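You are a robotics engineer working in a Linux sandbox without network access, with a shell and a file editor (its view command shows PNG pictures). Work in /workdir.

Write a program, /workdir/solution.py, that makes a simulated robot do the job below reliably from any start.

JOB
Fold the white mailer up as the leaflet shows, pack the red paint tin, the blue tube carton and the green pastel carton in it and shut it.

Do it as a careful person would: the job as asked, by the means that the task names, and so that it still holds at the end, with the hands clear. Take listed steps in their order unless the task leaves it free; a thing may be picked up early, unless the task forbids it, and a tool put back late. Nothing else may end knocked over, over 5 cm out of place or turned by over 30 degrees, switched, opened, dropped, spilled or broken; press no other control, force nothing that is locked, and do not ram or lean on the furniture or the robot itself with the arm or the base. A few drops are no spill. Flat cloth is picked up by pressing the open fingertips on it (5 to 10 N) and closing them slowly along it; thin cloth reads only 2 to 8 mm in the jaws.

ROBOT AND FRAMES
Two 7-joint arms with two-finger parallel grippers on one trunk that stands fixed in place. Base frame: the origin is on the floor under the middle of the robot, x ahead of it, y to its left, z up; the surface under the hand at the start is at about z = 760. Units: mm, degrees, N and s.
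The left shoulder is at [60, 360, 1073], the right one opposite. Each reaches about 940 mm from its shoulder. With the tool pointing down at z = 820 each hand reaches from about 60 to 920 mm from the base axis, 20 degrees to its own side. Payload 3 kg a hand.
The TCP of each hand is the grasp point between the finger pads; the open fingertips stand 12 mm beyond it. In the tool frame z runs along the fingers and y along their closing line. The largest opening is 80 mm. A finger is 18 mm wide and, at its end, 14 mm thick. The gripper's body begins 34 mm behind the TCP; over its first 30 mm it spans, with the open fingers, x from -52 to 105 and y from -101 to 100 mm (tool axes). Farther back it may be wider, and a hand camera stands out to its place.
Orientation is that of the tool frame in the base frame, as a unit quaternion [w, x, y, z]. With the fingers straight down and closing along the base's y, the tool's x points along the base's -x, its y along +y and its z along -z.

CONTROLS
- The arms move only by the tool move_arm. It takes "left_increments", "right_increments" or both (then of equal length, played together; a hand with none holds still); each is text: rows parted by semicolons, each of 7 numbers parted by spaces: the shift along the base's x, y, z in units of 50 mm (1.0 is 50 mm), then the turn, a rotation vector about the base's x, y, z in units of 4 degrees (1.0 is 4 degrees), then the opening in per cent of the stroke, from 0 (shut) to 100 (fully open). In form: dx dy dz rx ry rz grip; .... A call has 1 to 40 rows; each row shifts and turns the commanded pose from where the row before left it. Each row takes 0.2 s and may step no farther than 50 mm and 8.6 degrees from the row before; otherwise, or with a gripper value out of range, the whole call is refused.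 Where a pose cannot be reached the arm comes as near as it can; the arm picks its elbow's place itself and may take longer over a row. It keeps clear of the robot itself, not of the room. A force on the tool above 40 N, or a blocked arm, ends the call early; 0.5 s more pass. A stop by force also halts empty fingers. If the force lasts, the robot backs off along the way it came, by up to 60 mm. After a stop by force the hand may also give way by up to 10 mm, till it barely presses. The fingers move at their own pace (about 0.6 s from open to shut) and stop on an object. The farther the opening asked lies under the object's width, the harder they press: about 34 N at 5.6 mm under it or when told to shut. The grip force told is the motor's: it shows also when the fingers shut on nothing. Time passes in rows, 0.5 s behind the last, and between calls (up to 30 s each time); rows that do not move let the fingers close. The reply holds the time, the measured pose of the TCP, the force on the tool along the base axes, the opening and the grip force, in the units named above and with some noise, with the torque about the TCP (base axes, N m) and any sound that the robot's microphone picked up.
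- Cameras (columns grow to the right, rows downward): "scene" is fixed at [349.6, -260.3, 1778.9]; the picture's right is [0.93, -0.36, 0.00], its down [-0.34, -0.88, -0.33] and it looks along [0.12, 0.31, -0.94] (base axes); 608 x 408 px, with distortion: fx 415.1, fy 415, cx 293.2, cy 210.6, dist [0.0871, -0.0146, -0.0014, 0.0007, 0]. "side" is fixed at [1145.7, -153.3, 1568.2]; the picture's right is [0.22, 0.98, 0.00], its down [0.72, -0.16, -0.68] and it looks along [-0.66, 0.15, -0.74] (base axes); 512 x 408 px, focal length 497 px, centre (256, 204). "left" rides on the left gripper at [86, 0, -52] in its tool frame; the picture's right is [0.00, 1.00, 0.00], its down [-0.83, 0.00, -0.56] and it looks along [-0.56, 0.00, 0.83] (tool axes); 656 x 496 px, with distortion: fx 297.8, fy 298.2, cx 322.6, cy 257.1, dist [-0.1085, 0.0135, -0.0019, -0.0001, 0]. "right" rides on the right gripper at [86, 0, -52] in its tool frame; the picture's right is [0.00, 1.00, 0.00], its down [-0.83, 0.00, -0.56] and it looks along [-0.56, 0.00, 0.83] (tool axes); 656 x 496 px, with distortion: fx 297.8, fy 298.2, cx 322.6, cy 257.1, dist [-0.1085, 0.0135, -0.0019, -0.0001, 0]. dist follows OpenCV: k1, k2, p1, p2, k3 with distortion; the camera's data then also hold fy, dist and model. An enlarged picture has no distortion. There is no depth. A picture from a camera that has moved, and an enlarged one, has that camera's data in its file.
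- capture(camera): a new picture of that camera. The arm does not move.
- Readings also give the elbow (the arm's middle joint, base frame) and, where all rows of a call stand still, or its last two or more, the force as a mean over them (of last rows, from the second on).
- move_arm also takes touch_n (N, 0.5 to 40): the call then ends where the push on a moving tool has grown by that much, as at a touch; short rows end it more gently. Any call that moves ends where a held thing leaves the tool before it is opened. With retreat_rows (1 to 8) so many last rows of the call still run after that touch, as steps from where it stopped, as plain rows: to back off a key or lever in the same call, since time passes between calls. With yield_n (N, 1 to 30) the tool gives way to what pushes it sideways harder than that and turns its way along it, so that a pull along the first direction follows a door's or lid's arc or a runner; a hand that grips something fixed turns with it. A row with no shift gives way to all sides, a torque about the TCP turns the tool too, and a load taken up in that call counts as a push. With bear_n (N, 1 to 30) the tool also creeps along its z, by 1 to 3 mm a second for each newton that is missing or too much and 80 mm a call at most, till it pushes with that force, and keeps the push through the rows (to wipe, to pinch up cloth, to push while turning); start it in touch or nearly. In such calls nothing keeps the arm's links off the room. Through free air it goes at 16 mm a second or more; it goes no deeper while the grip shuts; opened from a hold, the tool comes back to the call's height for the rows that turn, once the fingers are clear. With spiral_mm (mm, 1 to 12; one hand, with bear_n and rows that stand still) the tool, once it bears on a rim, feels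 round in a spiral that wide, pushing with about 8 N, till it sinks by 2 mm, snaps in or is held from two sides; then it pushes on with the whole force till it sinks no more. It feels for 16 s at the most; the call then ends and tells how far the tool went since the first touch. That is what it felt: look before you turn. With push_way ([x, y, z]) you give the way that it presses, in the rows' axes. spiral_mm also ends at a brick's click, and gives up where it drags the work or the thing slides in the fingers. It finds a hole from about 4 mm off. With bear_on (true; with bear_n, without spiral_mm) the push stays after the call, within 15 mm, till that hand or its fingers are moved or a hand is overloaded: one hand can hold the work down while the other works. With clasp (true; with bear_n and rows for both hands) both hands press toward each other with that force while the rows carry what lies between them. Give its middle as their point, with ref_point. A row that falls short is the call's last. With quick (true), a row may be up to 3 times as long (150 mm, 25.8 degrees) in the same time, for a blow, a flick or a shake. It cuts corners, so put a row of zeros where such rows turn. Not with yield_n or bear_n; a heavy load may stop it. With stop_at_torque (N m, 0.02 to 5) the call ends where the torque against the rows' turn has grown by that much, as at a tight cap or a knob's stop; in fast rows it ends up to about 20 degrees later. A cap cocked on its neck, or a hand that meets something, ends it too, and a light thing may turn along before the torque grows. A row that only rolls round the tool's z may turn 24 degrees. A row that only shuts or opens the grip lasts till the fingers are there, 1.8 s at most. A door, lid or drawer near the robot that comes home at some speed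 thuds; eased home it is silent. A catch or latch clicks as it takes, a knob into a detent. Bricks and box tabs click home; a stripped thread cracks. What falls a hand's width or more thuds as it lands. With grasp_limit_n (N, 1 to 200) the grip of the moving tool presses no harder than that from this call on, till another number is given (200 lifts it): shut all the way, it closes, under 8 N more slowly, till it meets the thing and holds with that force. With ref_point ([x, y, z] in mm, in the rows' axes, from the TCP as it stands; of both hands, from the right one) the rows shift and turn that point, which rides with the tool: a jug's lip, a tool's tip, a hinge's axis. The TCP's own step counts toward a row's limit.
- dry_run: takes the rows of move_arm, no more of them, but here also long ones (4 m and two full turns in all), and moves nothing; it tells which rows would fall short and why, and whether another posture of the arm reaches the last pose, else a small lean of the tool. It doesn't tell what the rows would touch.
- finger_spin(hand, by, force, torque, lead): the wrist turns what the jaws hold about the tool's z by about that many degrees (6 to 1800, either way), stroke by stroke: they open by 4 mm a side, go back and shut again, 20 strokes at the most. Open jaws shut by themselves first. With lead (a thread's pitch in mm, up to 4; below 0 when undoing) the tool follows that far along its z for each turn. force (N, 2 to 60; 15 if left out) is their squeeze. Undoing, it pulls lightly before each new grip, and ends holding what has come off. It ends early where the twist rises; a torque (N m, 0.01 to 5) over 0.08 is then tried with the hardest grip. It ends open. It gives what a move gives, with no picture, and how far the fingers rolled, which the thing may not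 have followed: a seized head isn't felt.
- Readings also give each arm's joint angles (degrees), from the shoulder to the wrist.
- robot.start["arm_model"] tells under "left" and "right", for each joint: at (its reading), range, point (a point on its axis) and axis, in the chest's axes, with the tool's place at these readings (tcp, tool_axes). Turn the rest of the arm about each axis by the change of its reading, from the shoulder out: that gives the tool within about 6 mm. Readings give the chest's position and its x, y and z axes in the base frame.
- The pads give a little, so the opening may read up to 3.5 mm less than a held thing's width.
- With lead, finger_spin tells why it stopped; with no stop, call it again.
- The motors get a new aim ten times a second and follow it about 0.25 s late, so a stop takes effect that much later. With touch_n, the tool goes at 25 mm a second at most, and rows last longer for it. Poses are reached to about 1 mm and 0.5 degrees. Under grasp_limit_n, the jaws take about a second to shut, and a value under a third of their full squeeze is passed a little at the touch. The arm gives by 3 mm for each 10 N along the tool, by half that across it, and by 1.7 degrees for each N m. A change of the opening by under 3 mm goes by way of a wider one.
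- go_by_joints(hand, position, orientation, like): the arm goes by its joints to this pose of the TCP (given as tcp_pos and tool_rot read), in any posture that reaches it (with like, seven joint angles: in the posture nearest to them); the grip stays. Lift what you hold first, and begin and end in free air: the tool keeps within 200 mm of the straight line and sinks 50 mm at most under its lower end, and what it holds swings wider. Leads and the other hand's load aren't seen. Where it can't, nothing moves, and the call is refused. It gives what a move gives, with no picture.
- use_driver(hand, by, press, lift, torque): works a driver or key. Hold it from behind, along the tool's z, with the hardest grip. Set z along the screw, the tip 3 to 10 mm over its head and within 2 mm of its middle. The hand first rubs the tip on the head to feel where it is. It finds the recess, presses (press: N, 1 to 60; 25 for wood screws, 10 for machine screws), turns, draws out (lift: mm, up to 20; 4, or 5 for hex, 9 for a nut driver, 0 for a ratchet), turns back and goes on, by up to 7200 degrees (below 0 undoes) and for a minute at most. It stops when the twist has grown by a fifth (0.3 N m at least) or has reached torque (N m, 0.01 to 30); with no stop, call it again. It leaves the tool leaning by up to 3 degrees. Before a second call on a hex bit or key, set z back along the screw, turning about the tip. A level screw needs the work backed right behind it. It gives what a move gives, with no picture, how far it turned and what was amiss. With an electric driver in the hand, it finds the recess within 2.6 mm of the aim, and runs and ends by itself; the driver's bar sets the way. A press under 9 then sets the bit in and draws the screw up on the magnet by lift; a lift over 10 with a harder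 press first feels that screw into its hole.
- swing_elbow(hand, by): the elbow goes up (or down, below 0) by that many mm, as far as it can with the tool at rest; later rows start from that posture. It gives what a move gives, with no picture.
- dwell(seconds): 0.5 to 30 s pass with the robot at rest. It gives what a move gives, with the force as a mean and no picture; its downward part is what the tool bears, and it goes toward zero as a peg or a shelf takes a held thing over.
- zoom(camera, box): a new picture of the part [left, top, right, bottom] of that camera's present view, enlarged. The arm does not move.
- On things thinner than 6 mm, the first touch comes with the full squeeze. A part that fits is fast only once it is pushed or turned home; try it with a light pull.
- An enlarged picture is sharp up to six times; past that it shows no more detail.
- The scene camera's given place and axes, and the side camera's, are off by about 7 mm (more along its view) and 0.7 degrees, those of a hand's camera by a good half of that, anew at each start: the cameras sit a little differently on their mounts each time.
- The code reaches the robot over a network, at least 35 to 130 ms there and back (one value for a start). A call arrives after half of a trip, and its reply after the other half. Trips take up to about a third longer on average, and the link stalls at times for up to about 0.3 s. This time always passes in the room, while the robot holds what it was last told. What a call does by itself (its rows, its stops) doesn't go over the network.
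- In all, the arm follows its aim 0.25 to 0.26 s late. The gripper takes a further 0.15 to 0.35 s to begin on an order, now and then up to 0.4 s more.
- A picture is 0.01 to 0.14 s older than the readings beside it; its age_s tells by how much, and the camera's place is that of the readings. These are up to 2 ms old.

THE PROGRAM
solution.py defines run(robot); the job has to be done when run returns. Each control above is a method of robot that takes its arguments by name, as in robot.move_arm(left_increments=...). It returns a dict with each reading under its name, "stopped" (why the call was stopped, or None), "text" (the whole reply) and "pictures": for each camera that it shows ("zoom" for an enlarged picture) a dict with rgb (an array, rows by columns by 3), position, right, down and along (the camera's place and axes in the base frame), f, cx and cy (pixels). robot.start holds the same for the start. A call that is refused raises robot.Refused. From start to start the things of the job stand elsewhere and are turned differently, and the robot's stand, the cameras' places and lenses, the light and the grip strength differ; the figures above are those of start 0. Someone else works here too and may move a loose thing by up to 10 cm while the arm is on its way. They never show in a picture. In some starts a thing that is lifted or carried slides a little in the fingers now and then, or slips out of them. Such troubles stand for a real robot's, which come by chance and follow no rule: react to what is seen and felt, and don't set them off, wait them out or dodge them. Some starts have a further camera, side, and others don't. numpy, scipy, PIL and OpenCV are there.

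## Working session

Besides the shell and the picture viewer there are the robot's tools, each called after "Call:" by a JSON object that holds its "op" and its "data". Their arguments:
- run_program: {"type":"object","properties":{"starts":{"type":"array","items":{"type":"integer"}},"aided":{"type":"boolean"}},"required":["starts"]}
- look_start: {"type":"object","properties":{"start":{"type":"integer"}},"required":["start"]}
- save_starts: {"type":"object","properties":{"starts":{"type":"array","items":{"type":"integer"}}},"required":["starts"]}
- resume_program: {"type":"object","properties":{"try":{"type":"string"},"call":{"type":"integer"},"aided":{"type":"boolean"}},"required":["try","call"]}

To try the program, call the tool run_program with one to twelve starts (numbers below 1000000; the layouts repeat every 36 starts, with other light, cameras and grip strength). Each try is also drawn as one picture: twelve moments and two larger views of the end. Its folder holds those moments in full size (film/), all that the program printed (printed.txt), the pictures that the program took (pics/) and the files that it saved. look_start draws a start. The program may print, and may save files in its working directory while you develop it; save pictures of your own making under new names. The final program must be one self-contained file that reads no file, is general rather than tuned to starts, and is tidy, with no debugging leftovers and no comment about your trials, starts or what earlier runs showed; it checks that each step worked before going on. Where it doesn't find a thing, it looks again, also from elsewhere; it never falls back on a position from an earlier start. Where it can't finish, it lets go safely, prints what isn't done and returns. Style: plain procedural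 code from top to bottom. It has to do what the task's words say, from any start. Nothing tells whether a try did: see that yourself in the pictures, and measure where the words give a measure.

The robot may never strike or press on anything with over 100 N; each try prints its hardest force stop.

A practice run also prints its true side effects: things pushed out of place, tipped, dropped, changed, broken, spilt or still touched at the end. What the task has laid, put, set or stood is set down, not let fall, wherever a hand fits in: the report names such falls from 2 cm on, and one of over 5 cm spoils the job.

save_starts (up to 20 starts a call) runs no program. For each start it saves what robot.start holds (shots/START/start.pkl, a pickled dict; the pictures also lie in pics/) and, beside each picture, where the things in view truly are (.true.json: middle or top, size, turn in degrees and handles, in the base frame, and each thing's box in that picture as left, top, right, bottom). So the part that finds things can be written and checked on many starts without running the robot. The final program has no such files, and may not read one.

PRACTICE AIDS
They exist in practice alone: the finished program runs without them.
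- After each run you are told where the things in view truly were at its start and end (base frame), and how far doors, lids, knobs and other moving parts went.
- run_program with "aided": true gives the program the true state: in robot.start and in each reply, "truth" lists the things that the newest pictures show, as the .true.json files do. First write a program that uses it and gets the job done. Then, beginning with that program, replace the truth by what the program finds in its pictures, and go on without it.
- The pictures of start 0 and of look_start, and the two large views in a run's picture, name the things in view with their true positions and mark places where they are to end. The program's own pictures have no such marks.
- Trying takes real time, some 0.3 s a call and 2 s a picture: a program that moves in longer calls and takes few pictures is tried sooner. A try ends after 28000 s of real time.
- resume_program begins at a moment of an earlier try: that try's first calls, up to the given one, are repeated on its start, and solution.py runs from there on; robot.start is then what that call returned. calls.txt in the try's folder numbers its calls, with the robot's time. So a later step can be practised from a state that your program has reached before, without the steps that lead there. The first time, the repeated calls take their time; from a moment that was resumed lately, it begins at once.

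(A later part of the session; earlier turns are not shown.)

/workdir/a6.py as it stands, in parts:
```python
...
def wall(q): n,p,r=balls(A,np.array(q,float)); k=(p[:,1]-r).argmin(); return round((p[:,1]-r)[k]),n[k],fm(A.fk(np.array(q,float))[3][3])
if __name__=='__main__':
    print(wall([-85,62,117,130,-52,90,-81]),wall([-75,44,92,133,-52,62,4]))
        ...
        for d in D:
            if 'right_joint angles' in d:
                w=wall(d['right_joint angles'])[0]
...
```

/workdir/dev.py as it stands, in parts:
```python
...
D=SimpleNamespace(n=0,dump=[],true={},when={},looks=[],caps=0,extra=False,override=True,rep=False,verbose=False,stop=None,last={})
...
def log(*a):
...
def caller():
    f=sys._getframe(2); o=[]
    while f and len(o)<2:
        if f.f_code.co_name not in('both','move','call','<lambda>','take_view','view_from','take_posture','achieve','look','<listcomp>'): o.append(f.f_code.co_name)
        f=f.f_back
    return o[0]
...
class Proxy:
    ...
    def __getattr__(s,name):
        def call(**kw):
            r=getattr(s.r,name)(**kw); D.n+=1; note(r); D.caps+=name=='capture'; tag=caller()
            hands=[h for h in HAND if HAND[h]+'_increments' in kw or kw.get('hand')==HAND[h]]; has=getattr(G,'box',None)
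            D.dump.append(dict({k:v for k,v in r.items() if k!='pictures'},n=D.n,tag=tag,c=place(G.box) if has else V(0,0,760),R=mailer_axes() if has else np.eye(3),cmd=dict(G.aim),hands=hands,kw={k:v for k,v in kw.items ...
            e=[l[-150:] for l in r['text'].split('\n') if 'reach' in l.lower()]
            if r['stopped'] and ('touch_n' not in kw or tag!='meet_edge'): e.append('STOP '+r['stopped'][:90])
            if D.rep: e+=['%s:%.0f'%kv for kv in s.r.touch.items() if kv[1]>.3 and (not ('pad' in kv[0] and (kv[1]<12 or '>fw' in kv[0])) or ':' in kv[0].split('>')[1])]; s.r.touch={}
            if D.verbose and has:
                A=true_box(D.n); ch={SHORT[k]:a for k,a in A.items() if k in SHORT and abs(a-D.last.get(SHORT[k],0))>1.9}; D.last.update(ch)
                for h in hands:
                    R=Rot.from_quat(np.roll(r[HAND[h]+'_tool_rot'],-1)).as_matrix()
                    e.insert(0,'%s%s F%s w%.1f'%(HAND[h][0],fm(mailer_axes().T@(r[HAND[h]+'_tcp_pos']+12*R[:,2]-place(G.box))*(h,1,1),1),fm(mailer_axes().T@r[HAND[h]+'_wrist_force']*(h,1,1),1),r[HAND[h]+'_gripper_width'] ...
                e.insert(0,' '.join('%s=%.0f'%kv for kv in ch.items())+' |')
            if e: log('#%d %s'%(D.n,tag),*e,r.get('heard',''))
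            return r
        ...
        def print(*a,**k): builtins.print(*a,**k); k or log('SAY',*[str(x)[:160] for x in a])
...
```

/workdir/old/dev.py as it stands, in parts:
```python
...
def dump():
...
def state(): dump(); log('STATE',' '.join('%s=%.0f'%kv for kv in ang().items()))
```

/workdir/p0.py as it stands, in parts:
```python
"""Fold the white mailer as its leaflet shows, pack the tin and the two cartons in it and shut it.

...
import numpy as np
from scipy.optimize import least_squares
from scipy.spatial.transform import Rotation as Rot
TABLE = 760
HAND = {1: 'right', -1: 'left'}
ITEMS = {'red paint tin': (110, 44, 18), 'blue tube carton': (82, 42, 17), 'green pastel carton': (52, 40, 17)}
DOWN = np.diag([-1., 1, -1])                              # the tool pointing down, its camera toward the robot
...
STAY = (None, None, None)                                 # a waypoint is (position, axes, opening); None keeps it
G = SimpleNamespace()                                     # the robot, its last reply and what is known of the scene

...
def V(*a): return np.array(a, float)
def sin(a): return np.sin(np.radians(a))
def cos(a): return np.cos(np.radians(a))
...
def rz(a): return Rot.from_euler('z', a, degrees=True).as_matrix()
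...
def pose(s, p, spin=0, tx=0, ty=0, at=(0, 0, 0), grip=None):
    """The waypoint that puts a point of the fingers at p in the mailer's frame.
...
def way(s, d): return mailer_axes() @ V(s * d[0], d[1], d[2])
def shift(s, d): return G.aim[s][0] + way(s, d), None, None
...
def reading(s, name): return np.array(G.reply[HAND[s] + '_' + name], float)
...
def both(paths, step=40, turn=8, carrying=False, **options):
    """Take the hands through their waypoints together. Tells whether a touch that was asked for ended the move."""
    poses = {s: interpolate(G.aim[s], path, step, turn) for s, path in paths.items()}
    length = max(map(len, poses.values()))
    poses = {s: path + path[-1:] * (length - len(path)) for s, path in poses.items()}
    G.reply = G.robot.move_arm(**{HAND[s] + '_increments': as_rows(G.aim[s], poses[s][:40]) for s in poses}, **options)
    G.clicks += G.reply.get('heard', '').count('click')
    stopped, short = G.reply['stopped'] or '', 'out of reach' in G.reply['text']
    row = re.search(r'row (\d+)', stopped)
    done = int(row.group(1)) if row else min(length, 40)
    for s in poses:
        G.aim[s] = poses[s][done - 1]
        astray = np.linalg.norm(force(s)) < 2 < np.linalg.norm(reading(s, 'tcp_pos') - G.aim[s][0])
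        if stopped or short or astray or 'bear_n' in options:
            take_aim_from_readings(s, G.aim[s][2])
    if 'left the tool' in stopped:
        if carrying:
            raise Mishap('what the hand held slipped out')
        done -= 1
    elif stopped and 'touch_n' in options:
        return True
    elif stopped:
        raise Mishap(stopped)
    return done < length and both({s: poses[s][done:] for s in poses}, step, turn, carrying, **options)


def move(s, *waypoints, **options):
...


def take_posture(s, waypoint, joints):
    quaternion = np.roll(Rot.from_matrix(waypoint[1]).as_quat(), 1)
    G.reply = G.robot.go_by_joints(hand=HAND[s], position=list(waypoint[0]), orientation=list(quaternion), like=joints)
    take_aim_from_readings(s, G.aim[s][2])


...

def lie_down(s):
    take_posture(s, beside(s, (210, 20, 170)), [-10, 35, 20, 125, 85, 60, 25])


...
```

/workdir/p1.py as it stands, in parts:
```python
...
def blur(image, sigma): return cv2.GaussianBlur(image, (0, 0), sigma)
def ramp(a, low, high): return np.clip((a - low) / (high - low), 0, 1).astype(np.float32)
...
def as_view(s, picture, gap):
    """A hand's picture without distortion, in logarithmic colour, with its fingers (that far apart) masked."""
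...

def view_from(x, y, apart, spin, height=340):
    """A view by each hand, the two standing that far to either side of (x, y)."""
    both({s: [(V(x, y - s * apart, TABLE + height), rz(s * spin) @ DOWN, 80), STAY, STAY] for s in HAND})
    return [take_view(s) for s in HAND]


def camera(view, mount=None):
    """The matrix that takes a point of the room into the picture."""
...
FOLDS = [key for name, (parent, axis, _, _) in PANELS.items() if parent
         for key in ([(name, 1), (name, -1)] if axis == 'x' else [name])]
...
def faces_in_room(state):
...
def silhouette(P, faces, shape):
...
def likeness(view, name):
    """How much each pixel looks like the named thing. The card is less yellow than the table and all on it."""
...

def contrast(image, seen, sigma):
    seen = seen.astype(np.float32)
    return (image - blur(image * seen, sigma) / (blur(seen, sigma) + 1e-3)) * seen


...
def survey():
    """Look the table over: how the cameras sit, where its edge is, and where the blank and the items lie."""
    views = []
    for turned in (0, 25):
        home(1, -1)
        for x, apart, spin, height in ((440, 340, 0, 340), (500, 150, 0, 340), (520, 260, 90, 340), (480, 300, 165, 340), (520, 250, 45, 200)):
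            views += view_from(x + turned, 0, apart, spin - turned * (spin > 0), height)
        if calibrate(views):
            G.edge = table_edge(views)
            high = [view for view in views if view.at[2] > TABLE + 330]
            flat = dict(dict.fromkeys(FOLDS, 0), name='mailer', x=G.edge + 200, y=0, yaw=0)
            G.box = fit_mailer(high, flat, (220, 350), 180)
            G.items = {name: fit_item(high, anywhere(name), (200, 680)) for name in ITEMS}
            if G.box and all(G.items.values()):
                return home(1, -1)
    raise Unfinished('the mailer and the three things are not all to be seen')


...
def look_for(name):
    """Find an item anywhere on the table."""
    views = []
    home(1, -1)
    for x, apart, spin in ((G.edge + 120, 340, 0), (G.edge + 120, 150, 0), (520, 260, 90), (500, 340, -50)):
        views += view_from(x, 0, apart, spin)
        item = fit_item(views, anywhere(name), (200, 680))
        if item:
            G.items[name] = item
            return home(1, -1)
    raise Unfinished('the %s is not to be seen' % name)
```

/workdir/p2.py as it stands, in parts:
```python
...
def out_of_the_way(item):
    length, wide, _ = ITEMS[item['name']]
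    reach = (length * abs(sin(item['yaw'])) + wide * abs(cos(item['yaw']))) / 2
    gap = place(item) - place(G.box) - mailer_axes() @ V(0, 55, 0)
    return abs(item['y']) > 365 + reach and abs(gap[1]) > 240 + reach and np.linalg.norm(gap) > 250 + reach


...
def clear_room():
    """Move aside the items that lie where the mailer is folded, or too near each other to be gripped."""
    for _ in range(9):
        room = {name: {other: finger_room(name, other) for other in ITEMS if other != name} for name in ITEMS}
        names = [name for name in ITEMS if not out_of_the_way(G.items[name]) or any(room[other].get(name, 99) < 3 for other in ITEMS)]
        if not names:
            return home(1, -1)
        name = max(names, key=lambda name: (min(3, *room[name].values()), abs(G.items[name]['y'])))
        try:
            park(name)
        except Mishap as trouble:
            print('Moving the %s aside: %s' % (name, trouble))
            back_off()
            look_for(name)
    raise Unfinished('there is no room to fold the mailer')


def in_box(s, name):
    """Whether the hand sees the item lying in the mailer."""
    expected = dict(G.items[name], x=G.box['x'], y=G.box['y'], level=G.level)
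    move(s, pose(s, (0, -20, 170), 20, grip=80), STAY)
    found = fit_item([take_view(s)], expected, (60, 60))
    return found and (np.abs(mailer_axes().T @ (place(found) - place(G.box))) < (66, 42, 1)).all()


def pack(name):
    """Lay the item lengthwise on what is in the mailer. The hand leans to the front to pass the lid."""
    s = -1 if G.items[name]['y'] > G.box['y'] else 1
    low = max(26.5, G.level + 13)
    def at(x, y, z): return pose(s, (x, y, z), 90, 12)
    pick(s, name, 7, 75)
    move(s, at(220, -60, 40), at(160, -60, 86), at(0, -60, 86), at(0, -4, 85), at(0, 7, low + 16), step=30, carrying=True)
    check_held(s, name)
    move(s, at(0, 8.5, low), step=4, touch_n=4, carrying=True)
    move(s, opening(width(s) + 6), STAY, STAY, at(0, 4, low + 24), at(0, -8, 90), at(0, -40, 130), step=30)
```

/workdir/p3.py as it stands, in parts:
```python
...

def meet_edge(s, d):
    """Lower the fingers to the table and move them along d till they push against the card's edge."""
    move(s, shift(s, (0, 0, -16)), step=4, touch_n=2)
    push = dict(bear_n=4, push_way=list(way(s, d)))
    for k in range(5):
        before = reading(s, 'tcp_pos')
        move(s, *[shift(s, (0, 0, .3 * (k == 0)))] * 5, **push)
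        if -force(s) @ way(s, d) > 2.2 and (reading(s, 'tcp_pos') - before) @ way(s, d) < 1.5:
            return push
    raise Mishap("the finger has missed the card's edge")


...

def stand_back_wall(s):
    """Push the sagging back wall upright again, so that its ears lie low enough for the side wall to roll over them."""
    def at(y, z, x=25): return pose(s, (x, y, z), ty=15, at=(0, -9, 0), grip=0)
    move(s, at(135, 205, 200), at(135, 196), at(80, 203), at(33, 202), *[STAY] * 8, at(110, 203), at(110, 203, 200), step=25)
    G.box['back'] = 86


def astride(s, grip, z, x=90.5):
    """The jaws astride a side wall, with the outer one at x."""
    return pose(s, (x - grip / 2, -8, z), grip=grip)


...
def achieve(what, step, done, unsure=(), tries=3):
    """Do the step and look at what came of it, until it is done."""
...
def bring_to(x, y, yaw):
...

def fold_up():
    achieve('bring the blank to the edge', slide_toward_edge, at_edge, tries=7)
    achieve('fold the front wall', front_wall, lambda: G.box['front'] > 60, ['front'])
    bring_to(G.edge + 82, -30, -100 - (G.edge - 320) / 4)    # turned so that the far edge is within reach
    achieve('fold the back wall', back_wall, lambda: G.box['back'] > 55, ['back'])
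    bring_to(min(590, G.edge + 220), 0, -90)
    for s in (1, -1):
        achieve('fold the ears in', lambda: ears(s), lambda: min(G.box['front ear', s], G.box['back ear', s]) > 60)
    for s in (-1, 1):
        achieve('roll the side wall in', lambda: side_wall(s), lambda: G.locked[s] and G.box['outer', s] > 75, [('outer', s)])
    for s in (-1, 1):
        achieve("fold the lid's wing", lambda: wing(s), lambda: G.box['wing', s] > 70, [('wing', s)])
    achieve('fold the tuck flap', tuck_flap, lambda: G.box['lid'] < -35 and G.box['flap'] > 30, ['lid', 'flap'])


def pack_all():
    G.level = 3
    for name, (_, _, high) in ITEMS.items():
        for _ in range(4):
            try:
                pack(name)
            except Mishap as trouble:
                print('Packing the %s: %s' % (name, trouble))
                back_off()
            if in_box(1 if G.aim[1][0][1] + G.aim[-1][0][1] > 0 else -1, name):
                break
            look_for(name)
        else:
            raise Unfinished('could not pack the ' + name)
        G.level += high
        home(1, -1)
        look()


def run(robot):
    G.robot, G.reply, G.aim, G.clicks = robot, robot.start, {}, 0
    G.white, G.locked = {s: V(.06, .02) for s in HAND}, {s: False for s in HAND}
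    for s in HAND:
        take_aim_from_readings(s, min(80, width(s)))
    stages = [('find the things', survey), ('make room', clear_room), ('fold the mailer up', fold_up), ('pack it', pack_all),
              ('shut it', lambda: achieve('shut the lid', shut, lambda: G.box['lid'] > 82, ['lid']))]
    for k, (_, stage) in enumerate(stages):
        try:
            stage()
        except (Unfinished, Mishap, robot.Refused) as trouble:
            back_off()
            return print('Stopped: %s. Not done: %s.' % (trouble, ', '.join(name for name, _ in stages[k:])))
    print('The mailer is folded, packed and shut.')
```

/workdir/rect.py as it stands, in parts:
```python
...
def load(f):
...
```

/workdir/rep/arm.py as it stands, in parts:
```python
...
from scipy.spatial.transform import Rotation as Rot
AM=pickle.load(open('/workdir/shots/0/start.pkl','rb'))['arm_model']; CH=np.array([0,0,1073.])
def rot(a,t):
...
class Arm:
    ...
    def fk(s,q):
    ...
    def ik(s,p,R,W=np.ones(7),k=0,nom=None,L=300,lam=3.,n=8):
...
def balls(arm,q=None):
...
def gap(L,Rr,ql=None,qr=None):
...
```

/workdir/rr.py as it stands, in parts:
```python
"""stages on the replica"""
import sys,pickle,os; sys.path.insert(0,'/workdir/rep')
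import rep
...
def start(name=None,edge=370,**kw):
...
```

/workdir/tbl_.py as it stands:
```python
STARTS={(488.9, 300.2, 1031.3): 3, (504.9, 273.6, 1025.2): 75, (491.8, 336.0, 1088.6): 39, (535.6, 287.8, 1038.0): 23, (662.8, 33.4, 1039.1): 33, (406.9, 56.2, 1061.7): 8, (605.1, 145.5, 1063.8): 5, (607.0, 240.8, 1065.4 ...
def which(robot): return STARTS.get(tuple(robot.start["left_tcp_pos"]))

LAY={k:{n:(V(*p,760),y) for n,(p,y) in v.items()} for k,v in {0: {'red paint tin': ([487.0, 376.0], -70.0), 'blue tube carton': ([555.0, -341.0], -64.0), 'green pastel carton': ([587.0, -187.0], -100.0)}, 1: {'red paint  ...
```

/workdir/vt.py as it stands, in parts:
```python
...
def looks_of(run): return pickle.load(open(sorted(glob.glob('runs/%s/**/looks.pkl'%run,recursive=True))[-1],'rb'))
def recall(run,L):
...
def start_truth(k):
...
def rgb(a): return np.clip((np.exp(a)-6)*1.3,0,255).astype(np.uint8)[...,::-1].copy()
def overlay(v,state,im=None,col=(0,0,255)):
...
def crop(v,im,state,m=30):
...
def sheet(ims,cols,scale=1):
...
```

```bash
cd /workdir; cat > kin.py <<'E'
"""kinematics-only stand-in: joint margins, wall clearance, arm gap over the whole program"""
import sys,pickle; sys.path.insert(0,'/workdir/rep')
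from arm import Arm,balls,gap
import os
src=''.join(open('/workdir/'+f).read() for f in ['p0.py','p1.py','p2.py','p3.py'])
for kv in os.environ.get('SUB','').split('@@'):
    if kv: a,b=kv.split('=>'); assert a in src,a; src=src.replace(a,b)
exec(compile(src,'prog','exec'))
from tbl_ import LAY
def tag():
    f=sys._getframe(2)
    while f.f_code.co_name in('both','move','<lambda>','view_from','take_posture','<listcomp>','home','press','meet_edge','move_arm','note','go_by_joints'): f=f.f_back
    return f.f_code.co_name
class Kin:
    class Refused(Exception): pass
    def __init__(s,k):
        S=pickle.load(open('/workdir/shots/%d/start.pkl'%k,'rb')); s.A={}; s.P={}; s.W={}; s.g={}; s.F={}; s.t=0
        for h in ('left','right'):
            A=s.A[h]=Arm(h); s.P[h]=[V(*S[h+'_tcp_pos']),Rot.from_quat(np.roll(S[h+'_tool_rot'],-1)).as_matrix()]; s.g[h]=80; s.F[h]=V(0,0,0)
            A.q=V(*S[h+'_joint angles'])*(1 if h=='right' else 1); A.ik(*s.P[h],n=30)
        s.start=s.reply()
    def reply(s,heard=''):
        r=dict(stopped=None,text='',heard=heard,t=s.t)
        for h in s.A: r.update({h+'_tcp_pos':s.P[h][0],h+'_tool_rot':np.roll(Rot.from_matrix(s.P[h][1]).as_quat(),1),h+'_wrist_force':s.F[h],h+'_gripper_width':max(s.g[h],G.__dict__.get('thick',2.5)),h+'_joint angles':s.A[h].q.copy(),h+'_elbow':s.A[h].fk(s.A[h].q)[3][3]})
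        return r
    def note(s,hs):
        t=tag()
        def w(k,v,lim):
            if v<lim: s.W[k,t]=min(s.W.get((k,t),1e9),round(v))
        for h in hs:
            A=s.A[h]; e=A.ik(*s.P[h]); w(h[0]+'miss',-e,-1.5); m=np.minimum(A.q-A.rng[:,0],A.rng[:,1]-A.q); m[3]=min(A.q[3]-21,174-A.q[3]); w(h[0]+'j%d'%(m.argmin()+1),m.min(),8); w(h[0]+'j6lo',A.q[5],10)
        n,p,r=balls(s.A['right']); w('wall',(p[:,1]-r).min()+699,45); w('gap',gap(s.A['left'],s.A['right'])[0],18)
    def go_by_joints(s,hand,position,orientation,like):
        s.P[hand]=[V(*position),Rot.from_quat(np.roll(orientation,-1)).as_matrix()]; A=s.A[hand]; A.q=V(*like); A.ik(*s.P[hand],n=30); s.note([hand]); s.t+=2; return s.reply()
    def move_arm(s,bear_n=0,push_way=(0,0,-1),**kw):
        rows={h:np.array([[float(x) for x in r.split()] for r in kw[h+'_increments'].split(';')]) for h in s.A if h+'_increments' in kw}
        for i in range(len(next(iter(rows.values())))):
            for h,r in rows.items():
                assert np.linalg.norm(r[i,:3])<1.001 and np.linalg.norm(r[i,3:6])<2.151 and 0<=r[i,6]<=100
                s.P[h]=[s.P[h][0]+50*r[i,:3],Rot.from_rotvec(np.radians(4*r[i,3:6])).as_matrix()@s.P[h][1]]; s.g[h]=r[i,6]*.8; s.F[h]=-bear_n*V(*push_way)
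            s.t+=.2
            if any(np.abs(r[i,:6]).max()>0 for r in rows.values()): s.note(rows)
        s.t+=.5; return s.reply('click')
def calibrate(views): return True
def take_view(s): return SimpleNamespace(at=V(0,0,2000))
def table_edge(views): return G.E
def fit_mailer(views,state,*a):
    if G.__dict__.get('box'): return G.box
    return {**state,**G.first}
def fit_item(views,state,reach):
    if state['level']: return state
    if 'items' in G.__dict__: return dict(G.items[state['name']])
    p,y=LAY[G.k][state['name']]; return dict(state,x=p[0],y=p[1],yaw=y)
_pick,_lock,_meet,_pack,_park=pick,lock_side,meet_edge,pack,park
def pick(s,name,*a): G.thick=ITEMS[name][1]; return _pick(s,name,*a)
def lock_side(s,*a): G.thick=9; r=_lock(s,*a); G.thick=2.5; return r
def hold_front(*a,f=hold_front): G.thick=2.5; return f(*a)
def carry(*a,f=carry): G.thick=2.5; return f(*a)
def meet_edge(s,d): move(s,shift(s,V(*d)*7+(0,0,-6))); return dict(bear_n=4,push_way=list(way(s,d)))
import glob,json
def first(k):
    for f in glob.glob('/workdir/shots/%d/**/*.true.json'%k,recursive=True):
        d=json.load(open(f)); d=d if isinstance(d,list) else d.get('things',d.get('truth'))
        for t in d:
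            if t['name']=='white mailer': return dict(x=t['centre'][0],y=t['centre'][1],yaw=t['yaw'])
EDGE={1:320,16:320,33:320,0:370,10:370,12:370,20:370,25:370,28:370,3:420,9:420,22:420,27:420,6:470,8:470,13:470}
if __name__=='__main__':
    W={}
    for k in map(int,sys.argv[1:]):
        G.__dict__.clear(); G.k=k; G.E=EDGE[k]; G.first=first(k); R=Kin(k); run(R)
        for key,v in R.W.items():
            if v<W.get(key,(1e9,))[0]: W[key]=(v,k)
    for kind in sorted({a for a,b in W}): print(kind,' '.join('%s:%d(%d)'%(b,*v) for (a,b),v in W.items() if a==kind))
E
time python3 kin.py 1 3 6 28 | sort | uniq | cut -c1-700
```

```text
Traceback (most recent call last):
  File "/workdir/kin.py", line 9, in <module>
    from tbl_ import LAY
  File "/workdir/tbl_.py", line 4, in <module>
    LAY={k:{n:(V(*p,760),y) for n,(p,y) in v.items()} for k,v in {0: {'red paint tin': ([487.0, 376.0], -70.0), 'blue tube carton': ([555.0, -341.0], -64.0), 'green pastel carton': ([587.0, -187.0], -100.0)}, 1: {'red paint tin': ([479.0, 394.0], 157.0), 'blue tube carton': ([404.0, -209.0], -29.0), 'green pastel carton': ([550.0, -384.0], 176.0)}, 2: {'red paint tin': ([572.0, 269.0], 0.0), 'blue tube carton': ([578.0, -457.0], -168.0), 'green pastel carton': ([555.0, -338.0], 148.0)}, 3: {'red paint tin': ([583.0, 538.0], 55.0), 'blue tube carton': ([557.0, -331.0], 46.0), 'green pastel carton': ([642.0, -192.0], 151.0)}, 4: {'red paint tin': ([505.0, 469.0], -141.0), 'blue tube carton': ([467.0, -309.0], 108.0), 'green pastel carton': ([588.0, -251.0], 73.0)}, 5: {'red paint tin': ([554.0, 426.0], 42.0), 'blue tube carton': ([559.0, -257.0], 50.0), 'green pastel carton': ([559.0, -392.0], 17.0)}, 6: {'red paint tin': ([617.0, 225.0], 160.0), 'blue tube carton': ([648.0, -376.0], 116.0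), 'green pastel carton': ([635.0, -499.0], 14.0)}, 7: {'red paint tin': ([697.0, 279.0], -41.0), 'blue tube carton': ([518.0, -388.0], -180.0), 'green pastel carton': ([519.0, -197.0], 124.0)}, 8: {'red paint tin': ([651.0, 191.0], -37.0), 'blue tube carton': ([531.0, -389.0], -176.0), 'green pastel carton': ([672.0, -416.0], 103.0)}, 9: {'red paint tin': ([552.0, 452.0], -18.0), 'blue tube carton': ([450.0, -335.0], -105.0), 'green pastel carton': ([586.0, -369.0], -138.0)}, 10: {'red paint tin': ([585.0, 387.0], 145.0), 'blue tube carton': ([496.0, -300.0], -87.0), 'green pastel carton': ([593.0, -251.0], 107.0)}, 11: {'red paint tin': ([497.0, 306.0], -39.0), 'blue tube carton': ([565.0, -315.0], 154.0), 'green pastel carton': ([619.0, -230.0], -17.0)}, 12: {'red paint tin': ([544.0, 270.0], 122.0), 'blue tube carton': ([437.0, -239.0], 166.0), 'green pastel carton': ([635.0, -289.0], -163.0)}, 13: {'red paint tin': ([555.0, 280.0], -167.0), 'blue tube carton': ([652.0, -274.0], 170.0), 'green pastel carton': ([707.0, -358.0], -3.0)}, 14: {'red paint tin': ([473.0, 322.0], 17.0), 'blue tube carton': ([634.0, -224.0], 128.0), 'green pastel carton': ([533.0, -346.0], 22.0)}, 15: {'red paint tin': ([543.0, 326.0], -161.0), 'blue tube carton': ([674.0, -318.0], -27.0), 'green pastel carton': ([512.0, -365.0], 165.0)}, 16: {'red paint tin': ([416.0, 517.0], -173.0), 'blue tube carton': ([552.0, -134.0], -24.0), 'green pastel carton': ([426.0, -140.0], 103.0)}, 17: {'red paint tin': ([675.0, 445.0], -125.0), 'blue tube carton': ([582.0, -346.0], 173.0), 'green pastel carton': ([623.0, -214.0], -133.0)}, 18: {'red paint tin': ([504.0, 390.0], 167.0), 'blue tube carton': ([527.0, -216.0], 25.0), 'green pastel carton': ([650.0, -241.0], 162.0)}, 19: {'red paint tin': ([622.0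, 535.0], -32.0), 'blue tube carton': ([623.0, -167.0], 85.0), 'green pastel carton': ([550.0, -206.0], 152.0)}, 20: {'red paint tin': ([510.0, 418.0], -147.0), 'blue tube carton': ([455.0, -312.0], 124.0), 'green pastel carton': ([549.0, -266.0], -46.0)}, 21: {'red paint tin': ([561.0, 492.0], 27.0), 'blue tube carton': ([582.0, -132.0], -21.0), 'green pastel carton': ([696.0, -219.0], 56.0)}, 22: {'red paint tin': ([608.0, 398.0], -53.0), 'blue tube carton': ([503.0, -311.0], -47.0), 'green pastel carton': ([633.0, -176.0], 174.0)}, 23: {'red paint tin': ([678.0, 423.0], -80.0), 'blue tube carton': ([623.0, -274.0], 114.0), 'green pastel carton': ([545.0, -121.0], -53.0)}, 24: {'red paint tin': ([482.0, 250.0], 87.0), 'blue tube carton': ([464.0, -334.0], 76.0), 'green pastel carton': ([643.0, -328.0], 87.0)}, 25: {'red paint tin': ([464.0, 255.0], 115.0), 'blue tube carton': ([452.0, -254.0], -120.0), 'green pastel carton': ([541.0, -373.0], 7.0)}, 26: {'red paint tin': ([578.0, 418.0], -71.0), 'blue tube carton': ([500.0, -422.0], -129.0), 'green pastel carton': ([619.0, -305.0], 40.0)}, 27: {'red paint tin': ([506.0, 374.0], -153.0), 'blue tube carton': ([621.0, -275.0], 155.0), 'green pastel carton': ([509.0, -214.0], 173.0)}, 28: {'red paint tin': ([583.0, 303.0], -57.0), 'blue tube carton': ([517.0, -254.0], 87.0), 'green pastel carton': ([620.0, -414.0], 124.0)}, 29: {'red paint tin': ([499.0, 245.0], 74.0), 'blue tube carton': ([417.0, -440.0], -48.0), 'green pastel carton': ([594.0, -438.0], -108.0)}, 30: {'red paint tin': ([627.0, 329.0], 164.0), 'blue tube carton': ([720.0, -174.0], 52.0), 'green pastel carton': ([556.0, -348.0], -126.0)}, 31: {'red paint tin': ([621.0, 285.0], -74.0), 'blue tube carton': ([610.0, -366.0], -157.0), 'green pastel carton': ([577.0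, -242.0], -80.0)}, 32: {'red paint tin': ([594.0, 409.0], 113.0), 'blue tube carton': ([577.0, -151.0], -111.0), 'green pastel carton': ([687.0, -281.0], 101.0)}, 33: {'red paint tin': ([387.0, 203.0], 2.0), 'blue tube carton': ([454.0, -410.0], -153.0), 'green pastel carton': ([359.0, -464.0], -89.0)}, 34: {'red paint tin': ([640.0, 210.0], 37.0), 'blue tube carton': ([624.0, -403.0], -139.0), 'green pastel carton': ([640.0, -499.0], -38.0)}, 35: {'red paint tin': ([479.0, 255.0], -143.0), 'blue tube carton': ([429.0, -276.0], -86.0), 'green pastel carton': ([559.0, -330.0], -68.0)}}.items()}
               ^
NameError: name 'V' is not defined

real	0m0.332s
user	0m0.510s
sys	0m0.024s
```

```bash
cd /workdir; python3 - <<'E'
from vt import *
L={}
for k in range(36):
    T=start_truth(k); L[k]={n:(T[n]['centre'][:2],T[n]['yaw']) for n in list(ITEMS)+['white mailer']}
    S=pickle.load(open('shots/%d/start.pkl'%k,'rb')); G.mount={s:np.zeros(6) for s in HAND}
    vs=[as_view(s,S['pictures'][HAND[s]],80) for s in HAND]; P=S['pictures']['scene']
    K=V((P['f'],0,P['cx']),(0,P['f'],P['cy']),(0,0,1)); im=cv2.undistort(P['rgb'],K,V(*P.get('dist',[0]*5)))
    vs.append(SimpleNamespace(s=1,K=K,at=V(*P['position']),seen=np.ones(im.shape[:2],np.uint8),colours=np.log(im.astype(np.float32)+6),axes=V(P['right'],P['down'],P['along'])))
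    e=table_edge(vs[2:]); L[k]['edge']=int(np.clip(round((e-20)/50)*50+20,320,470)); print(k,e,end=' | ')
pickle.dump(L,open('lay.pkl','wb'))
E
rm tbl_.py; sed -i "s/^from tbl_ import LAY/LAY=pickle.load(open('\/workdir\/lay.pkl','rb'))/; s/G.E=EDGE\[k\]/G.E=EDGE.get(k,LAY[k]['edge'])/" kin.py
time python3 kin.py 1 3 6 28 2>&1| sort | uniq | cut -c1-700 | tail -20
```

```text
0 366 | 1 312 | 2 364 | 3 412 | 4 426 | 5 466 | 6 302 | 7 482 | 8 284 | 9 434 | 10 390 | 11 378 | 12 368 | 13 472 | 14 370 | 15 414 | 16 320 | 17 476 | 18 408 | 19 450 | 20 364 | 21 492 | 22 426 | 23 464 | 24 410 | 25 368 | 26 408 | 27 416 | 28 362 | 29 390 | 30 456 | 31 460 | 32 490 | 33 316 | 34 478 | 35 358 | The mailer is folded, packed and shut.
gap front_ear:17(1) raise_side:8(1) lock_side:10(1)
lj2 wing:0(1)
lj6lo hold_front:8(1)
rj2 wing:0(1)
wall survey:-14(1) sight:-16(28) pick:-16(28) park:0(28) clear_room:22(28) look:16(3) back_wall:29(1) achieve:16(3) carry:40(3) hold_front:6(3) back_ear:9(1) front_ear:36(1) ears:14(1) let_go:15(3) raise_side:-14(1) wing:-17(1) tuck_flap:40(3) pack:-16(28) in_box:45(1) pack_all:10(28) lie_down:27(6) shut:27(6) side_wall:16(3)
real	0m12.913s
user	0m13.077s
sys	0m0.040s
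```

```bash
cd /workdir; sed -i "s/^EDGE={1:320,/EDGE={10:370,29:370,1:320,/" kin.py; for j in "-76, 27, 91, 135, -36, 51, -6" "-77, 17, 91, 136, -24, 47, -15" "-40, 20, 52, 137, -22, 49, -16"; do echo "$j"; SUB="-75, 44, 92, 133, -52, 62, 4=>$j" python3 kin.py 1 3 6 28 16 2>&1| sort | uniq | cut -c1-500 | tail -20; done
```

```text
-76, 27, 91, 135, -36, 51, -6
The mailer is folded, packed and shut.
gap front_ear:17(1) raise_side:8(1) lock_side:10(1)
lj2 wing:1(3)
lj6lo hold_front:2(1) back_ear:-2(1) raise_side:3(1)
rj2 wing:2(6)
rj3 park:6(1)
rj4 park:7(1)
rj6lo park:7(1) back_ear:-1(1) hold_front:-2(1) raise_side:2(1)
wall survey:-5(1) look:31(1) back_ear:30(1) raise_side:-6(1) wing:-16(1) sight:13(28) pick:11(28) pack:16(28)
-77, 17, 91, 136, -24, 47, -15
The mailer is folded, packed and shut.
gap front_ear:17(1) raise_side:8(1) lock_side:10(1)
lj2 wing:7(3)
lj3 front_wall:7(16)
lj6lo front_wall:-7(1) hold_front:-3(1) let_go:9(1) back_ear:-8(1) front_ear:9(1) raise_side:2(1)
lmiss front_wall:-10(1)
rj2 wing:7(3)
rj4 sight:8(1)
rj6lo park:10(1) back_ear:-7(1) front_ear:8(1) hold_front:-4(1) let_go:7(1) raise_side:1(1) pick:3(1) pack:6(1)
wall survey:8(1) raise_side:-6(1) wing:-12(1) pick:20(28) sight:24(28) pack:27(28)
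-40, 20, 52, 137, -22, 49, -16
The mailer is folded, packed and shut.
gap front_ear:17(1) raise_side:8(1) lock_side:10(1)
lj3 front_wall:7(28)
lj6lo front_wall:-8(1) back_wall:5(1) hold_front:0(1) back_ear:-8(1) raise_side:-4(1)
rj4 sight:7(1)
rj5 raise_side:0(1)
rj6 raise_side:0(1) lock_side:0(1) side_wall:0(1)
rj6lo back_ear:-8(1) hold_front:0(1) raise_side:-33(1) lock_side:-33(1) side_wall:-33(1) pick:10(1) park:7(16)
rj7 raise_side:0(1)
rmiss raise_side:-126(1) lock_side:-129(1) side_wall:-107(1)
wall wing:-3(1) raise_side:10(3)
```

```bash
cd /workdir; for y in 50 90; do for j in "-75, 44, 92, 133, -52, 62, 4" "-76, 36, 91, 134, -44, 56, -1"; do echo "$y $j"; SUB="-75, 44, 92, 133, -52, 62, 4=>$j@@G.edge + 220), 0, -90=>G.edge + 220), $y, -90" python3 kin.py 3 6 16 2>&1| sort | uniq | grep -v "^The" | cut -c1-400 | tail -20; done; done
```

```text
50 -75, 44, 92, 133, -52, 62, 4
gap front_ear:17(3) raise_side:8(3) lock_side:10(3)
lj2 wing:0(3)
rj2 wing:0(3)
wall survey:-14(3) sight:-10(6) pick:-13(6) park:10(3) clear_room:30(3) achieve:16(3) look:16(3) back_wall:29(16) carry:40(3) hold_front:18(3) back_ear:28(16) ears:15(16) let_go:16(3) raise_side:7(16) side_wall:16(3) wing:3(16) pack:-9(6) pack_all:23(6) lie_down:23(6) shut:23(6) tuck_flap:45(16) in_box:44(16)
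50 -76, 36, 91, 134, -44, 56, -1
gap front_ear:17(3) raise_side:8(3) lock_side:10(3)
lj2 wing:0(3)
lj6lo back_ear:2(6)
rj2 wing:0(3)
wall survey:-11(3) park:32(3) raise_side:9(16) wing:3(16) sight:28(6) pick:22(6) pack:29(6) look:25(16)
90 -75, 44, 92, 133, -52, 62, 4
gap front_ear:17(3) raise_side:8(3) lock_side:10(3) in_box:-16(16)
lj2 wing:0(3)
rj2 wing:0(3)
wall survey:-14(3) sight:-10(6) pick:-13(6) park:10(3) clear_room:30(3) achieve:16(16) look:16(16) back_wall:29(16) carry:40(3) hold_front:16(16) back_ear:38(16) ears:16(16) let_go:16(16) raise_side:24(16) side_wall:12(16) wing:21(3) pack:-8(6) pack_all:21(6) lie_down:22(6) shut:22(6)
90 -76, 36, 91, 134, -44, 56, -1
gap front_ear:17(3) raise_side:8(3) lock_side:10(3) in_box:-16(16)
lj2 wing:0(3)
lj6lo back_ear:-1(6)
rj2 wing:0(3)
rj6lo hold_front:8(3)
wall survey:-11(3) park:32(3) wing:23(16) pick:-1(6) sight:2(6) pack:4(6) pack_all:35(6) look:25(16) lie_down:36(6) shut:36(6) raise_side:31(16)
```

```bash
cd /workdir; cat > a7.py <<'E'
exec(open('kin.py').read().split("if __name__")[0])
import collections
SEG=[]; _note=Kin.note
def note(s,hs):
    if 'right' in hs: SEG[-1].append((tag(),*[x.copy() for x in s.P['right']]))
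Kin.note=note
_home=home
def home(*h):
    _home(*h)
    if 1 in h: SEG.append([])
def segments(k):
    SEG[:]=[[]]; G.__dict__.clear(); G.k=k; G.E=EDGE.get(k,LAY[k]['edge']); G.first=first(k); run(Kin(k)); return [s for s in SEG[1:] if len(s)>3]
A=Arm('right')
def margins(seg,q,trace=False):
    A.q=V(*q); A.ik(*seg[0][1:],n=40); w=j=lo=999
    for t,p,R in seg:
        e=A.ik(p,R); n,P,r=balls(A); m=np.minimum(A.q-A.rng[:,0],A.rng[:,1]-A.q); m[3]=min(A.q[3]-21,174-A.q[3])
        w=min(w,(P[:,1]-r).min()+699); j=min(j,m.min()-e*(e>1)); lo=min(lo,A.q[5])
        if trace: print(t,p.round(),R[:,2].round(2),A.q.round(),round((P[:,1]-r).min()+699))
    return round(w),round(j),round(lo)
HOMES=[(-75,44,92,133,-52,62,4),(-76,36,91,134,-44,56,-1),(-76,27,91,135,-36,51,-6),(-77,17,91,136,-24,47,-15),(8,0,5,138,0,43,-32)]
if __name__=='__main__':
    O=collections.defaultdict(lambda:np.full((5,3),999))
    for k in map(int,sys.argv[1:]):
        for seg in segments(k):
            name='+'.join(list(dict.fromkeys(t for t,_,_ in seg))[:2]); O[name]=np.minimum(O[name],[margins(seg,q) for q in HOMES])
    for n,v in O.items(): print('%-26s'%n,' | '.join('%3d %3d %3d'%tuple(x) for x in v))
E
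python3 a7.py 3 6 16 28 | grep -v "^The"
```

```text
survey                     -14  29  61 | -11  31  53 |  -5  28  48 |   8  25  43 | 184  29  43
sight+pick                 -16  16  30 |  -8  14  22 |   1   0  15 |  16  12  10 |  98  12   2
slide+achieve               42  14  26 |  72  13  20 | 105  11  16 | 127  14  13 | 226  11   6
look                        20  31  60 |  26  30  54 |  33  30  49 |  45  27  44 | 192  28  43
front_wall+achieve          45  27  58 |  69  31  53 |  94  30  47 | 121  29  40 | 231  26  16
achieve                     45  41  62 |  70  40  56 | 100  39  51 | 144  38  47 | 231  37  43
back_wall                   29  19  23 |  54  25  20 |  68  24  17 | 113  23  16 | 203  23  17
back_ear+front_ear          10  22  28 |  17  28  16 |  28  26   2 |  46  25  -7 | 222  27  -4
hold_front+let_go           21  24  25 |  45  23  13 |  65  22   3 |  92  20  -3 | 231  19   7
raise_side+lock_side       -17  17  26 | -14  21  18 | -10  25   9 |  -6  28   2 |  12  19 -14
wing                       -17   0  23 | -17   0  23 | -16   1  21 | -13   7  18 | 159  35  36
tuck_flap                   32  21  42 |  43  25  37 |  54  28  32 |  73  33  28 | 231  37  20
pack_all                    45  41  62 |  70  40  56 | 100  39  51 | 144  38  47 | 231  37  43
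lie_down+shut               74  33  35 | 111  37  43 | 166  37  43 | 229  33  43 | 224  37  43
```

```bash
cd /workdir; cat > a8.py <<'E'
exec(open('a7.py').read().split("if __name__")[0])
seg=[s for s in segments(16) if s[0][0]=='raise_side'][0]
def tr(q):
    A.q=V(*q); A.ik(*seg[0][1:],n=40)
    for i,(t,p,R) in enumerate(seg):
        e=A.ik(p,R); n,P,r=balls(A)
        if i%8==0: print(i,t[:5],p.round().astype(int),R[:,2].round(1),A.q.round().astype(int),round((P[:,1]-r).min()+699))
tr(HOMES[1])
E
python3 a8.py
```

```text
Traceback (most recent call last):
  File "/workdir/a8.py", line 1, in <module>
    exec(open('a7.py').read().split("if __name__")[0])
    ~~~~^^^^^^^^^^^^^^^^^^^^^^^^^^^^^^^^^^^^^^^^^^^^^^
  File "<string>", line 1
    exec(open('kin.py').read().split("
                                     ^
SyntaxError: unterminated string literal (detected at line 1)
```

```bash
cd /workdir; sed -i "1s/.*/exec(open('a7.py').read().rsplit('if __name'+'__',1)[0])/" a8.py; python3 a8.py
```

```text
The mailer is folded, packed and shut.
0 raise [ 540 -247  945] [-0. -0. -1.] [-73  37  88 134 -47  55  -6] 67
8 raise [ 540 -232  780] [ 0. -0. -1.] [-52  53  61 130 -73  47 -33] 59
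16 raise [ 537 -221  785] [ 0.3  0.  -1. ] [ -51   48   57  136 -101   33   -8] 64
24 raise [ 537 -214  788] [ 0.2  0.4 -0.9] [-59  57  56 135 -91  18 -22] 21
32 raise [ 536 -194  816] [-0.   0.6 -0.8] [-70  74  66 135 -59  30 -52] -13
40 raise [ 520 -160  861] [ 0.2  0.5 -0.9] [-63  54  69 140 -73  22 -31] 27
48 raise [ 518 -101  877] [ 0.3  0.2 -0.9] [-46  38  68 137 -82  29  -5] 122
56 raise [524 -82 868] [ 0.2  0.2 -1. ] [-41  41  66 132 -68  33  29] 133
64 raise [530 -91 862] [ 0.   0.2 -1. ] [-39  42  65 129 -49  37  59] 137
72 raise [532 -67 829] [ 0.  0. -1.] [-25  43  56 122 -53  45  66] 186
80 lock_ [532 -83 799] [ 0.  0. -1.] [-24  45  52 123 -57  42  67] 180
88 side_ [ 501 -181  919] [ 0.  0. -1.] [-64  31  85 139 -43  48  38] 110
```

```bash
cd /workdir; python3 - <<'E'
s=open('p0.py').read()
a=s.index('def home('); b=s.index('def lie_down(')
s=s[:a]+'''def home(*hands, elbows=None):
    """Take the hands to their own sides, and the arms into the posture last asked for."""
    G.elbows = elbows or G.elbows
    rest = {s: (V(540, -250 * s, TABLE + 200), rz(45 * s) @ DOWN, None) for s in hands}
    upright = {s: [rest[s]] for s in hands if G.aim[s][1][2, 2] < -.5}
    if upright:
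        both(upright)
    for s in hands:
        if np.abs(reading(s, 'joint angles') - G.elbows).max() > 12:
            take_posture(s, rest[s], G.elbows)


'''+s[b:]
s=s.replace('''G = SimpleNamespace() ''','''# Postures of the arms. The wrists work best with the elbows out, but a wall may stand close by on the right.
UP, ASLANT, OUT = [8, 0, 5, 138, 0, 43, -32], [-76, 25, 91, 135, -33, 50, -8], [-75, 40, 92, 133, -48, 59, 2]
LINE = 80                                                 # so the mailer is finished this far to the left
G = SimpleNamespace() ''')
open('p0.py','w').write(s)
s=open('p1.py').read()
s=s.replace('''    for turned in (0, 25):
        home(1, -1)''','''    for turned in (0, 25):
        home(1, -1, elbows=UP)''').replace('''    views = []
    home(1, -1)
    for x, apart, spin in ((G.edge''','''    views, elbows = [], G.elbows
    home(1, -1, elbows=UP)
    for x, apart, spin in ((G.edge''').replace('''            G.items[name] = item
            return home(1, -1)''','''            G.items[name] = item
            return home(1, -1, elbows=elbows)''')
open('p1.py','w').write(s)
s=open('p2.py').read()
s=s.replace("return abs(item['y']) > 365 + reach and","return abs(item['y'] - LINE / 2) > 365 + LINE / 2 + reach and")
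s=s.replace('''    for _ in range(9):
        room =''','''    for _ in range(9):
        home(1, -1, elbows=ASLANT)
        room =''').replace('''        if not names:
            return home(1, -1)''','''        if not names:
            return''')
open('p2.py','w').write(s)
s=open('p3.py').read()
s=s.replace("    bring_to(min(590, G.edge + 220), 0, -90)\n","    bring_to(min(590, G.edge + 220), LINE, -90)\n    home(1, -1, elbows=OUT)\n")
s=s.replace('''    for s in (-1, 1):
        achieve("fold the lid's wing"''','''    home(1, -1, elbows=UP)
    for s in (-1, 1):
        achieve("fold the lid's wing"''')
s=s.replace('''    G.level = 3
''','''    G.level = 3
    home(1, -1, elbows=ASLANT)
''')
a=s.index('def stand_back_wall('); b=s.index('def astride(')
s=s[:a]+'''def stand_back_wall(s):
    """Push the sagging back wall upright again, so that its ears lie low enough for the side wall to roll over them."""
    def at(a, x=35): return pose(s, (x, 54 + 203 * cos(a), 1.5 + 203 * sin(a)), ty=15, at=(0, -9, 0), grip=0)
    move(s, at(72, 200), at(53, 200), at(53), step=30)
    move(s, at(62), at(72), at(83), at(96), *[STAY] * 10, at(83), at(72), at(72, 200), step=20)
    G.box.update(back=87, lid=7)


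'''+s[b:]
open('p3.py','w').write(s)
E
sed -i 's/^def hold_front(\*a,f=hold_front)/def ears(s,f=ears): f(s); G.box["back"]=66\ndef hold_front(*a,f=hold_front)/' kin.py
python3 kin.py 1 3 6 8 16 22 28 33 34 2>&1| sort | uniq | cut -c1-700 | tail -20
```

```text
The mailer is folded, packed and shut.
gap front_ear:17(1) raise_side:8(1) lock_side:10(1) in_box:-7(1)
lj1 achieve:0(33)
lj5 slide:0(33) achieve:0(33)
lj6lo front_wall:-7(1) hold_front:6(1) slide:-33(33) achieve:-33(33)
lmiss slide:-443(33) achieve:-224(33)
rj3 slide:2(33) achieve:4(33)
rj4 park:8(1)
rj6lo park:9(1)
wall look:27(1) ears:27(1) let_go:27(1) achieve:27(1) hold_front:26(1) raise_side:20(1) side_wall:25(1) sight:-22(34) pick:-26(34) pack:-16(34) pack_all:20(33)
```

```bash
cd /workdir; python3 - <<'E'
s=open('p0.py').read()
s=s.replace("rest = {s: (V(540, -250 * s, TABLE + 200)","rest = {s: (V(540, G.line - 250 * s, TABLE + 200)")
open('p0.py','w').write(s)
s=open('p2.py').read()
s=s.replace('''def pack(name):
    """Lay the item lengthwise on what is in the mailer. The hand leans to the front to pass the lid."""
    s = -1 if G.items[name]['y'] > G.box['y'] else 1
''','''def pack(s, name):
    """Lay the item lengthwise on what is in the mailer. The hand leans to the front to pass the lid."""
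''')
open('p2.py','w').write(s)
s=open('p3.py').read()
s=s.replace('''            try:
                pack(name)''','''            s = -1 if G.items[name]['y'] > G.box['y'] else 1
            try:
                pack(s, name)''').replace("in_box(1 if G.aim[1][0][1] + G.aim[-1][0][1] > 0 else -1, name)","in_box(s, name)")
s=s.replace("    bring_to(min(590, G.edge + 220), LINE, -90)\n    home(1, -1, elbows=OUT)\n","    G.line = LINE\n    bring_to(min(590, G.edge + 220), LINE, -90)\n")
s=s.replace("def fold_up():\n","def fold_up():\n    home(1, -1, elbows=OUT)\n")
s=s.replace("G.robot, G.reply, G.aim, G.clicks = robot, robot.start, {}, 0","G.robot, G.reply, G.aim, G.clicks, G.line, G.elbows = robot, robot.start, {}, 0, 0, UP")
open('p3.py','w').write(s)
s=open('kin.py').read()
s=s.replace("(p[:,1]-r).min()+699,45)","(p[:,1]-r).min()-min(-699,min(LAY[G.k][n][0][1] for n in ITEMS)-350),45)")
open('kin.py','w').write(s)
E
time python3 kin.py $(seq 0 35) 2>&1| sort | uniq | cut -c1-700 | tail -20
```

```text
The mailer is folded, packed and shut.
gap front_ear:17(0) raise_side:8(0) lock_side:10(0)
lj6lo hold_front:6(1)
rj4 park:8(1)
rj6lo park:9(1)
wall look:23(16) raise_side:23(16) pick:29(4) sight:18(4) park:34(4) pack:42(14)
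real	2m11.852s
user	2m11.675s
sys	0m0.121s
```

```bash
cd /workdir
cat > t3.py <<'E'
from vt import *
ims=[]
for spec in sys.argv[3:]:
    run,n,ks=spec.split(':'); L=[l for l in looks_of(run) if l['n']==int(n)][0]; vs=recall(run,L); st={**L['state'],**(L['truth'] or {})}
    for k in ks:
        v=vs[int(k)]; m=cv2.cvtColor((likeness(v,st['name'])*v.seen*200+40*(1-v.seen)).astype(np.uint8),cv2.COLOR_GRAY2BGR)
        ims+=[rgb(v.colours),overlay(v,st,m)]
sheet(ims,int(sys.argv[2]),float(sys.argv[1]))
E
python3 t3.py .45 4 034_start1:23:0 034_start6:34:0 034_start1:385:0 034_start28:75:0
```

```text
(no output)
```

View /workdir/v/o.png

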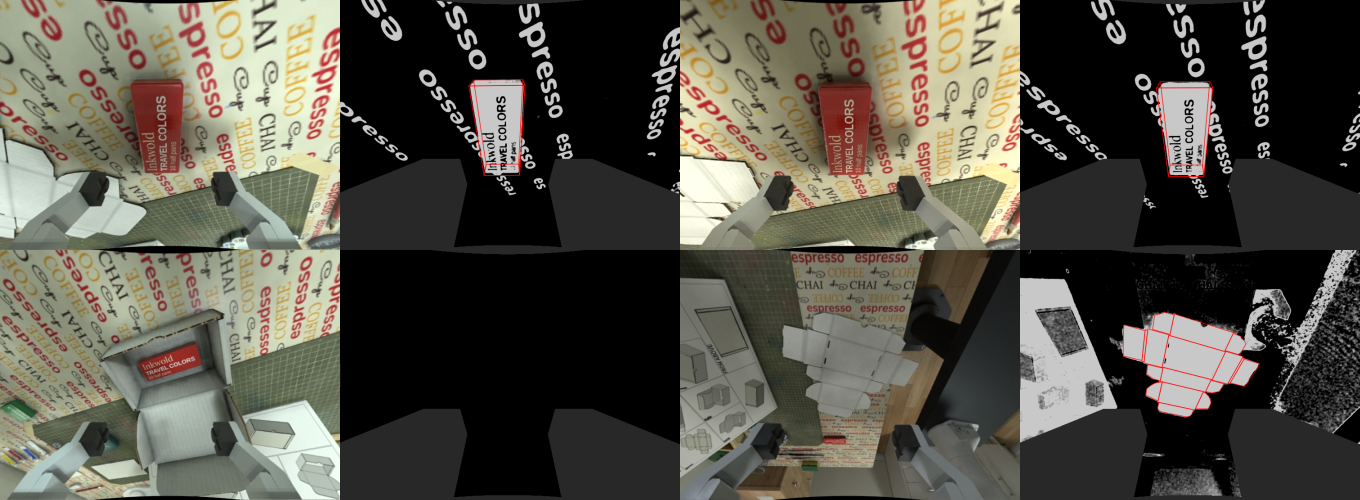

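```bash
cd /workdir; cat >> vt.py <<'E'
NAMES={'front wall':'front','back wall':'back','lid':'lid','tuck flap':'flap'}
for _w,_s in (('left',-1),('right',1)):
    for _a,_b in (('front ear','front ear'),('back ear','back ear'),('lid wing','wing'),('outer wall','outer'),('wall top','top'),('inner wall','inner')): NAMES[_w+' '+_a]=(_b,_s)
SHORT={v:(''.join(w[0] for w in k.split()) if ' ' in k else k) for k,v in NAMES.items()}
_D={}
def dump_of(run):
    if run not in _D: _D[run]=pickle.load(open(sorted(glob.glob('runs/%s/**/dump.pkl'%run,recursive=True))[-1],'rb'))
    return _D[run]
def full_truth(run,n):
    st=dict.fromkeys(FOLDS,0); st['name']='mailer'; D=dump_of(run); m=n
    while m<len(D) and (not D[m]['hands'] or D[m]['tag'] in('fit_mailer','home','look','fold_up','bring_to','pack_all','run')): m+=1
    for d in D[:m]:
        for t in d.get('truth',[]):
            if t['name']=='white mailer': st.update(x=t['centre'][0],y=t['centre'][1],yaw=t['yaw'])
            k=NAMES.get(t['name'][13:])
            if k: st[k]=t['now']
    return st
E
python3 - <<'E'
s=open('/workdir/p1.py').read()
s=s.replace('''def contrast(image''','''def learnt_likeness(view, state):
    """The same for the mailer, from the colours that this view has within and around its expected outline."""
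    r, g, b = cv2.split(blur(view.colours, .7))
    bins = tuple((ramp(a, low, high) * 31).astype(int) for a, low, high in (((r + g) / 2 - b, -.2, .6), (r - g, -.4, .5), (g, 2, 5.6)))
    mask, shares = silhouette(camera(view), faces_in_room(state), g.shape), []
    for region in (cv2.erode(mask, np.ones((9, 9))), cv2.dilate(mask, np.ones((61, 61))) - cv2.dilate(mask, np.ones((9, 9)))):
        counts = np.zeros((32, 32, 32))
        np.add.at(counts, bins, region * view.seen)
        shares.append(gaussian_filter(counts, .8)[bins] / (counts.sum() + 1))
    return (shares[0] / (shares[0] + shares[1] + 2e-5)).astype(np.float32)


def contrast(image''')
open('/workdir/p1.py','w').write(s)
s=open('/workdir/p0.py').read()
s=s.replace("from scipy.optimize","from scipy.ndimage import gaussian_filter\nfrom scipy.optimize")
open('/workdir/p0.py','w').write(s)
E
cat > t3.py <<'E'
from vt import *
ims=[]
for spec in sys.argv[3:]:
    run,n,ks=spec.split(':'); L=[l for l in looks_of(run) if l['n']==int(n)][0]; vs=recall(run,L); st=full_truth(run,L['n']); pr=dict(st,x=st['x']+5,y=st['y']-4)
    for k in ks:
        v=vs[int(k)]; m=cv2.cvtColor((learnt_likeness(v,pr)*v.seen*220+40*(1-v.seen)).astype(np.uint8),cv2.COLOR_GRAY2BGR)
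        ims+=[crop(v,rgb(v.colours),st,20),crop(v,overlay(v,st,m),st,20)]
sheet(ims,int(sys.argv[2]),float(sys.argv[1]))
E
python3 t3.py .9 6 034_start1:322:024 034_start1:413:135 034_start1:504:024
```

```text
(no output)
```

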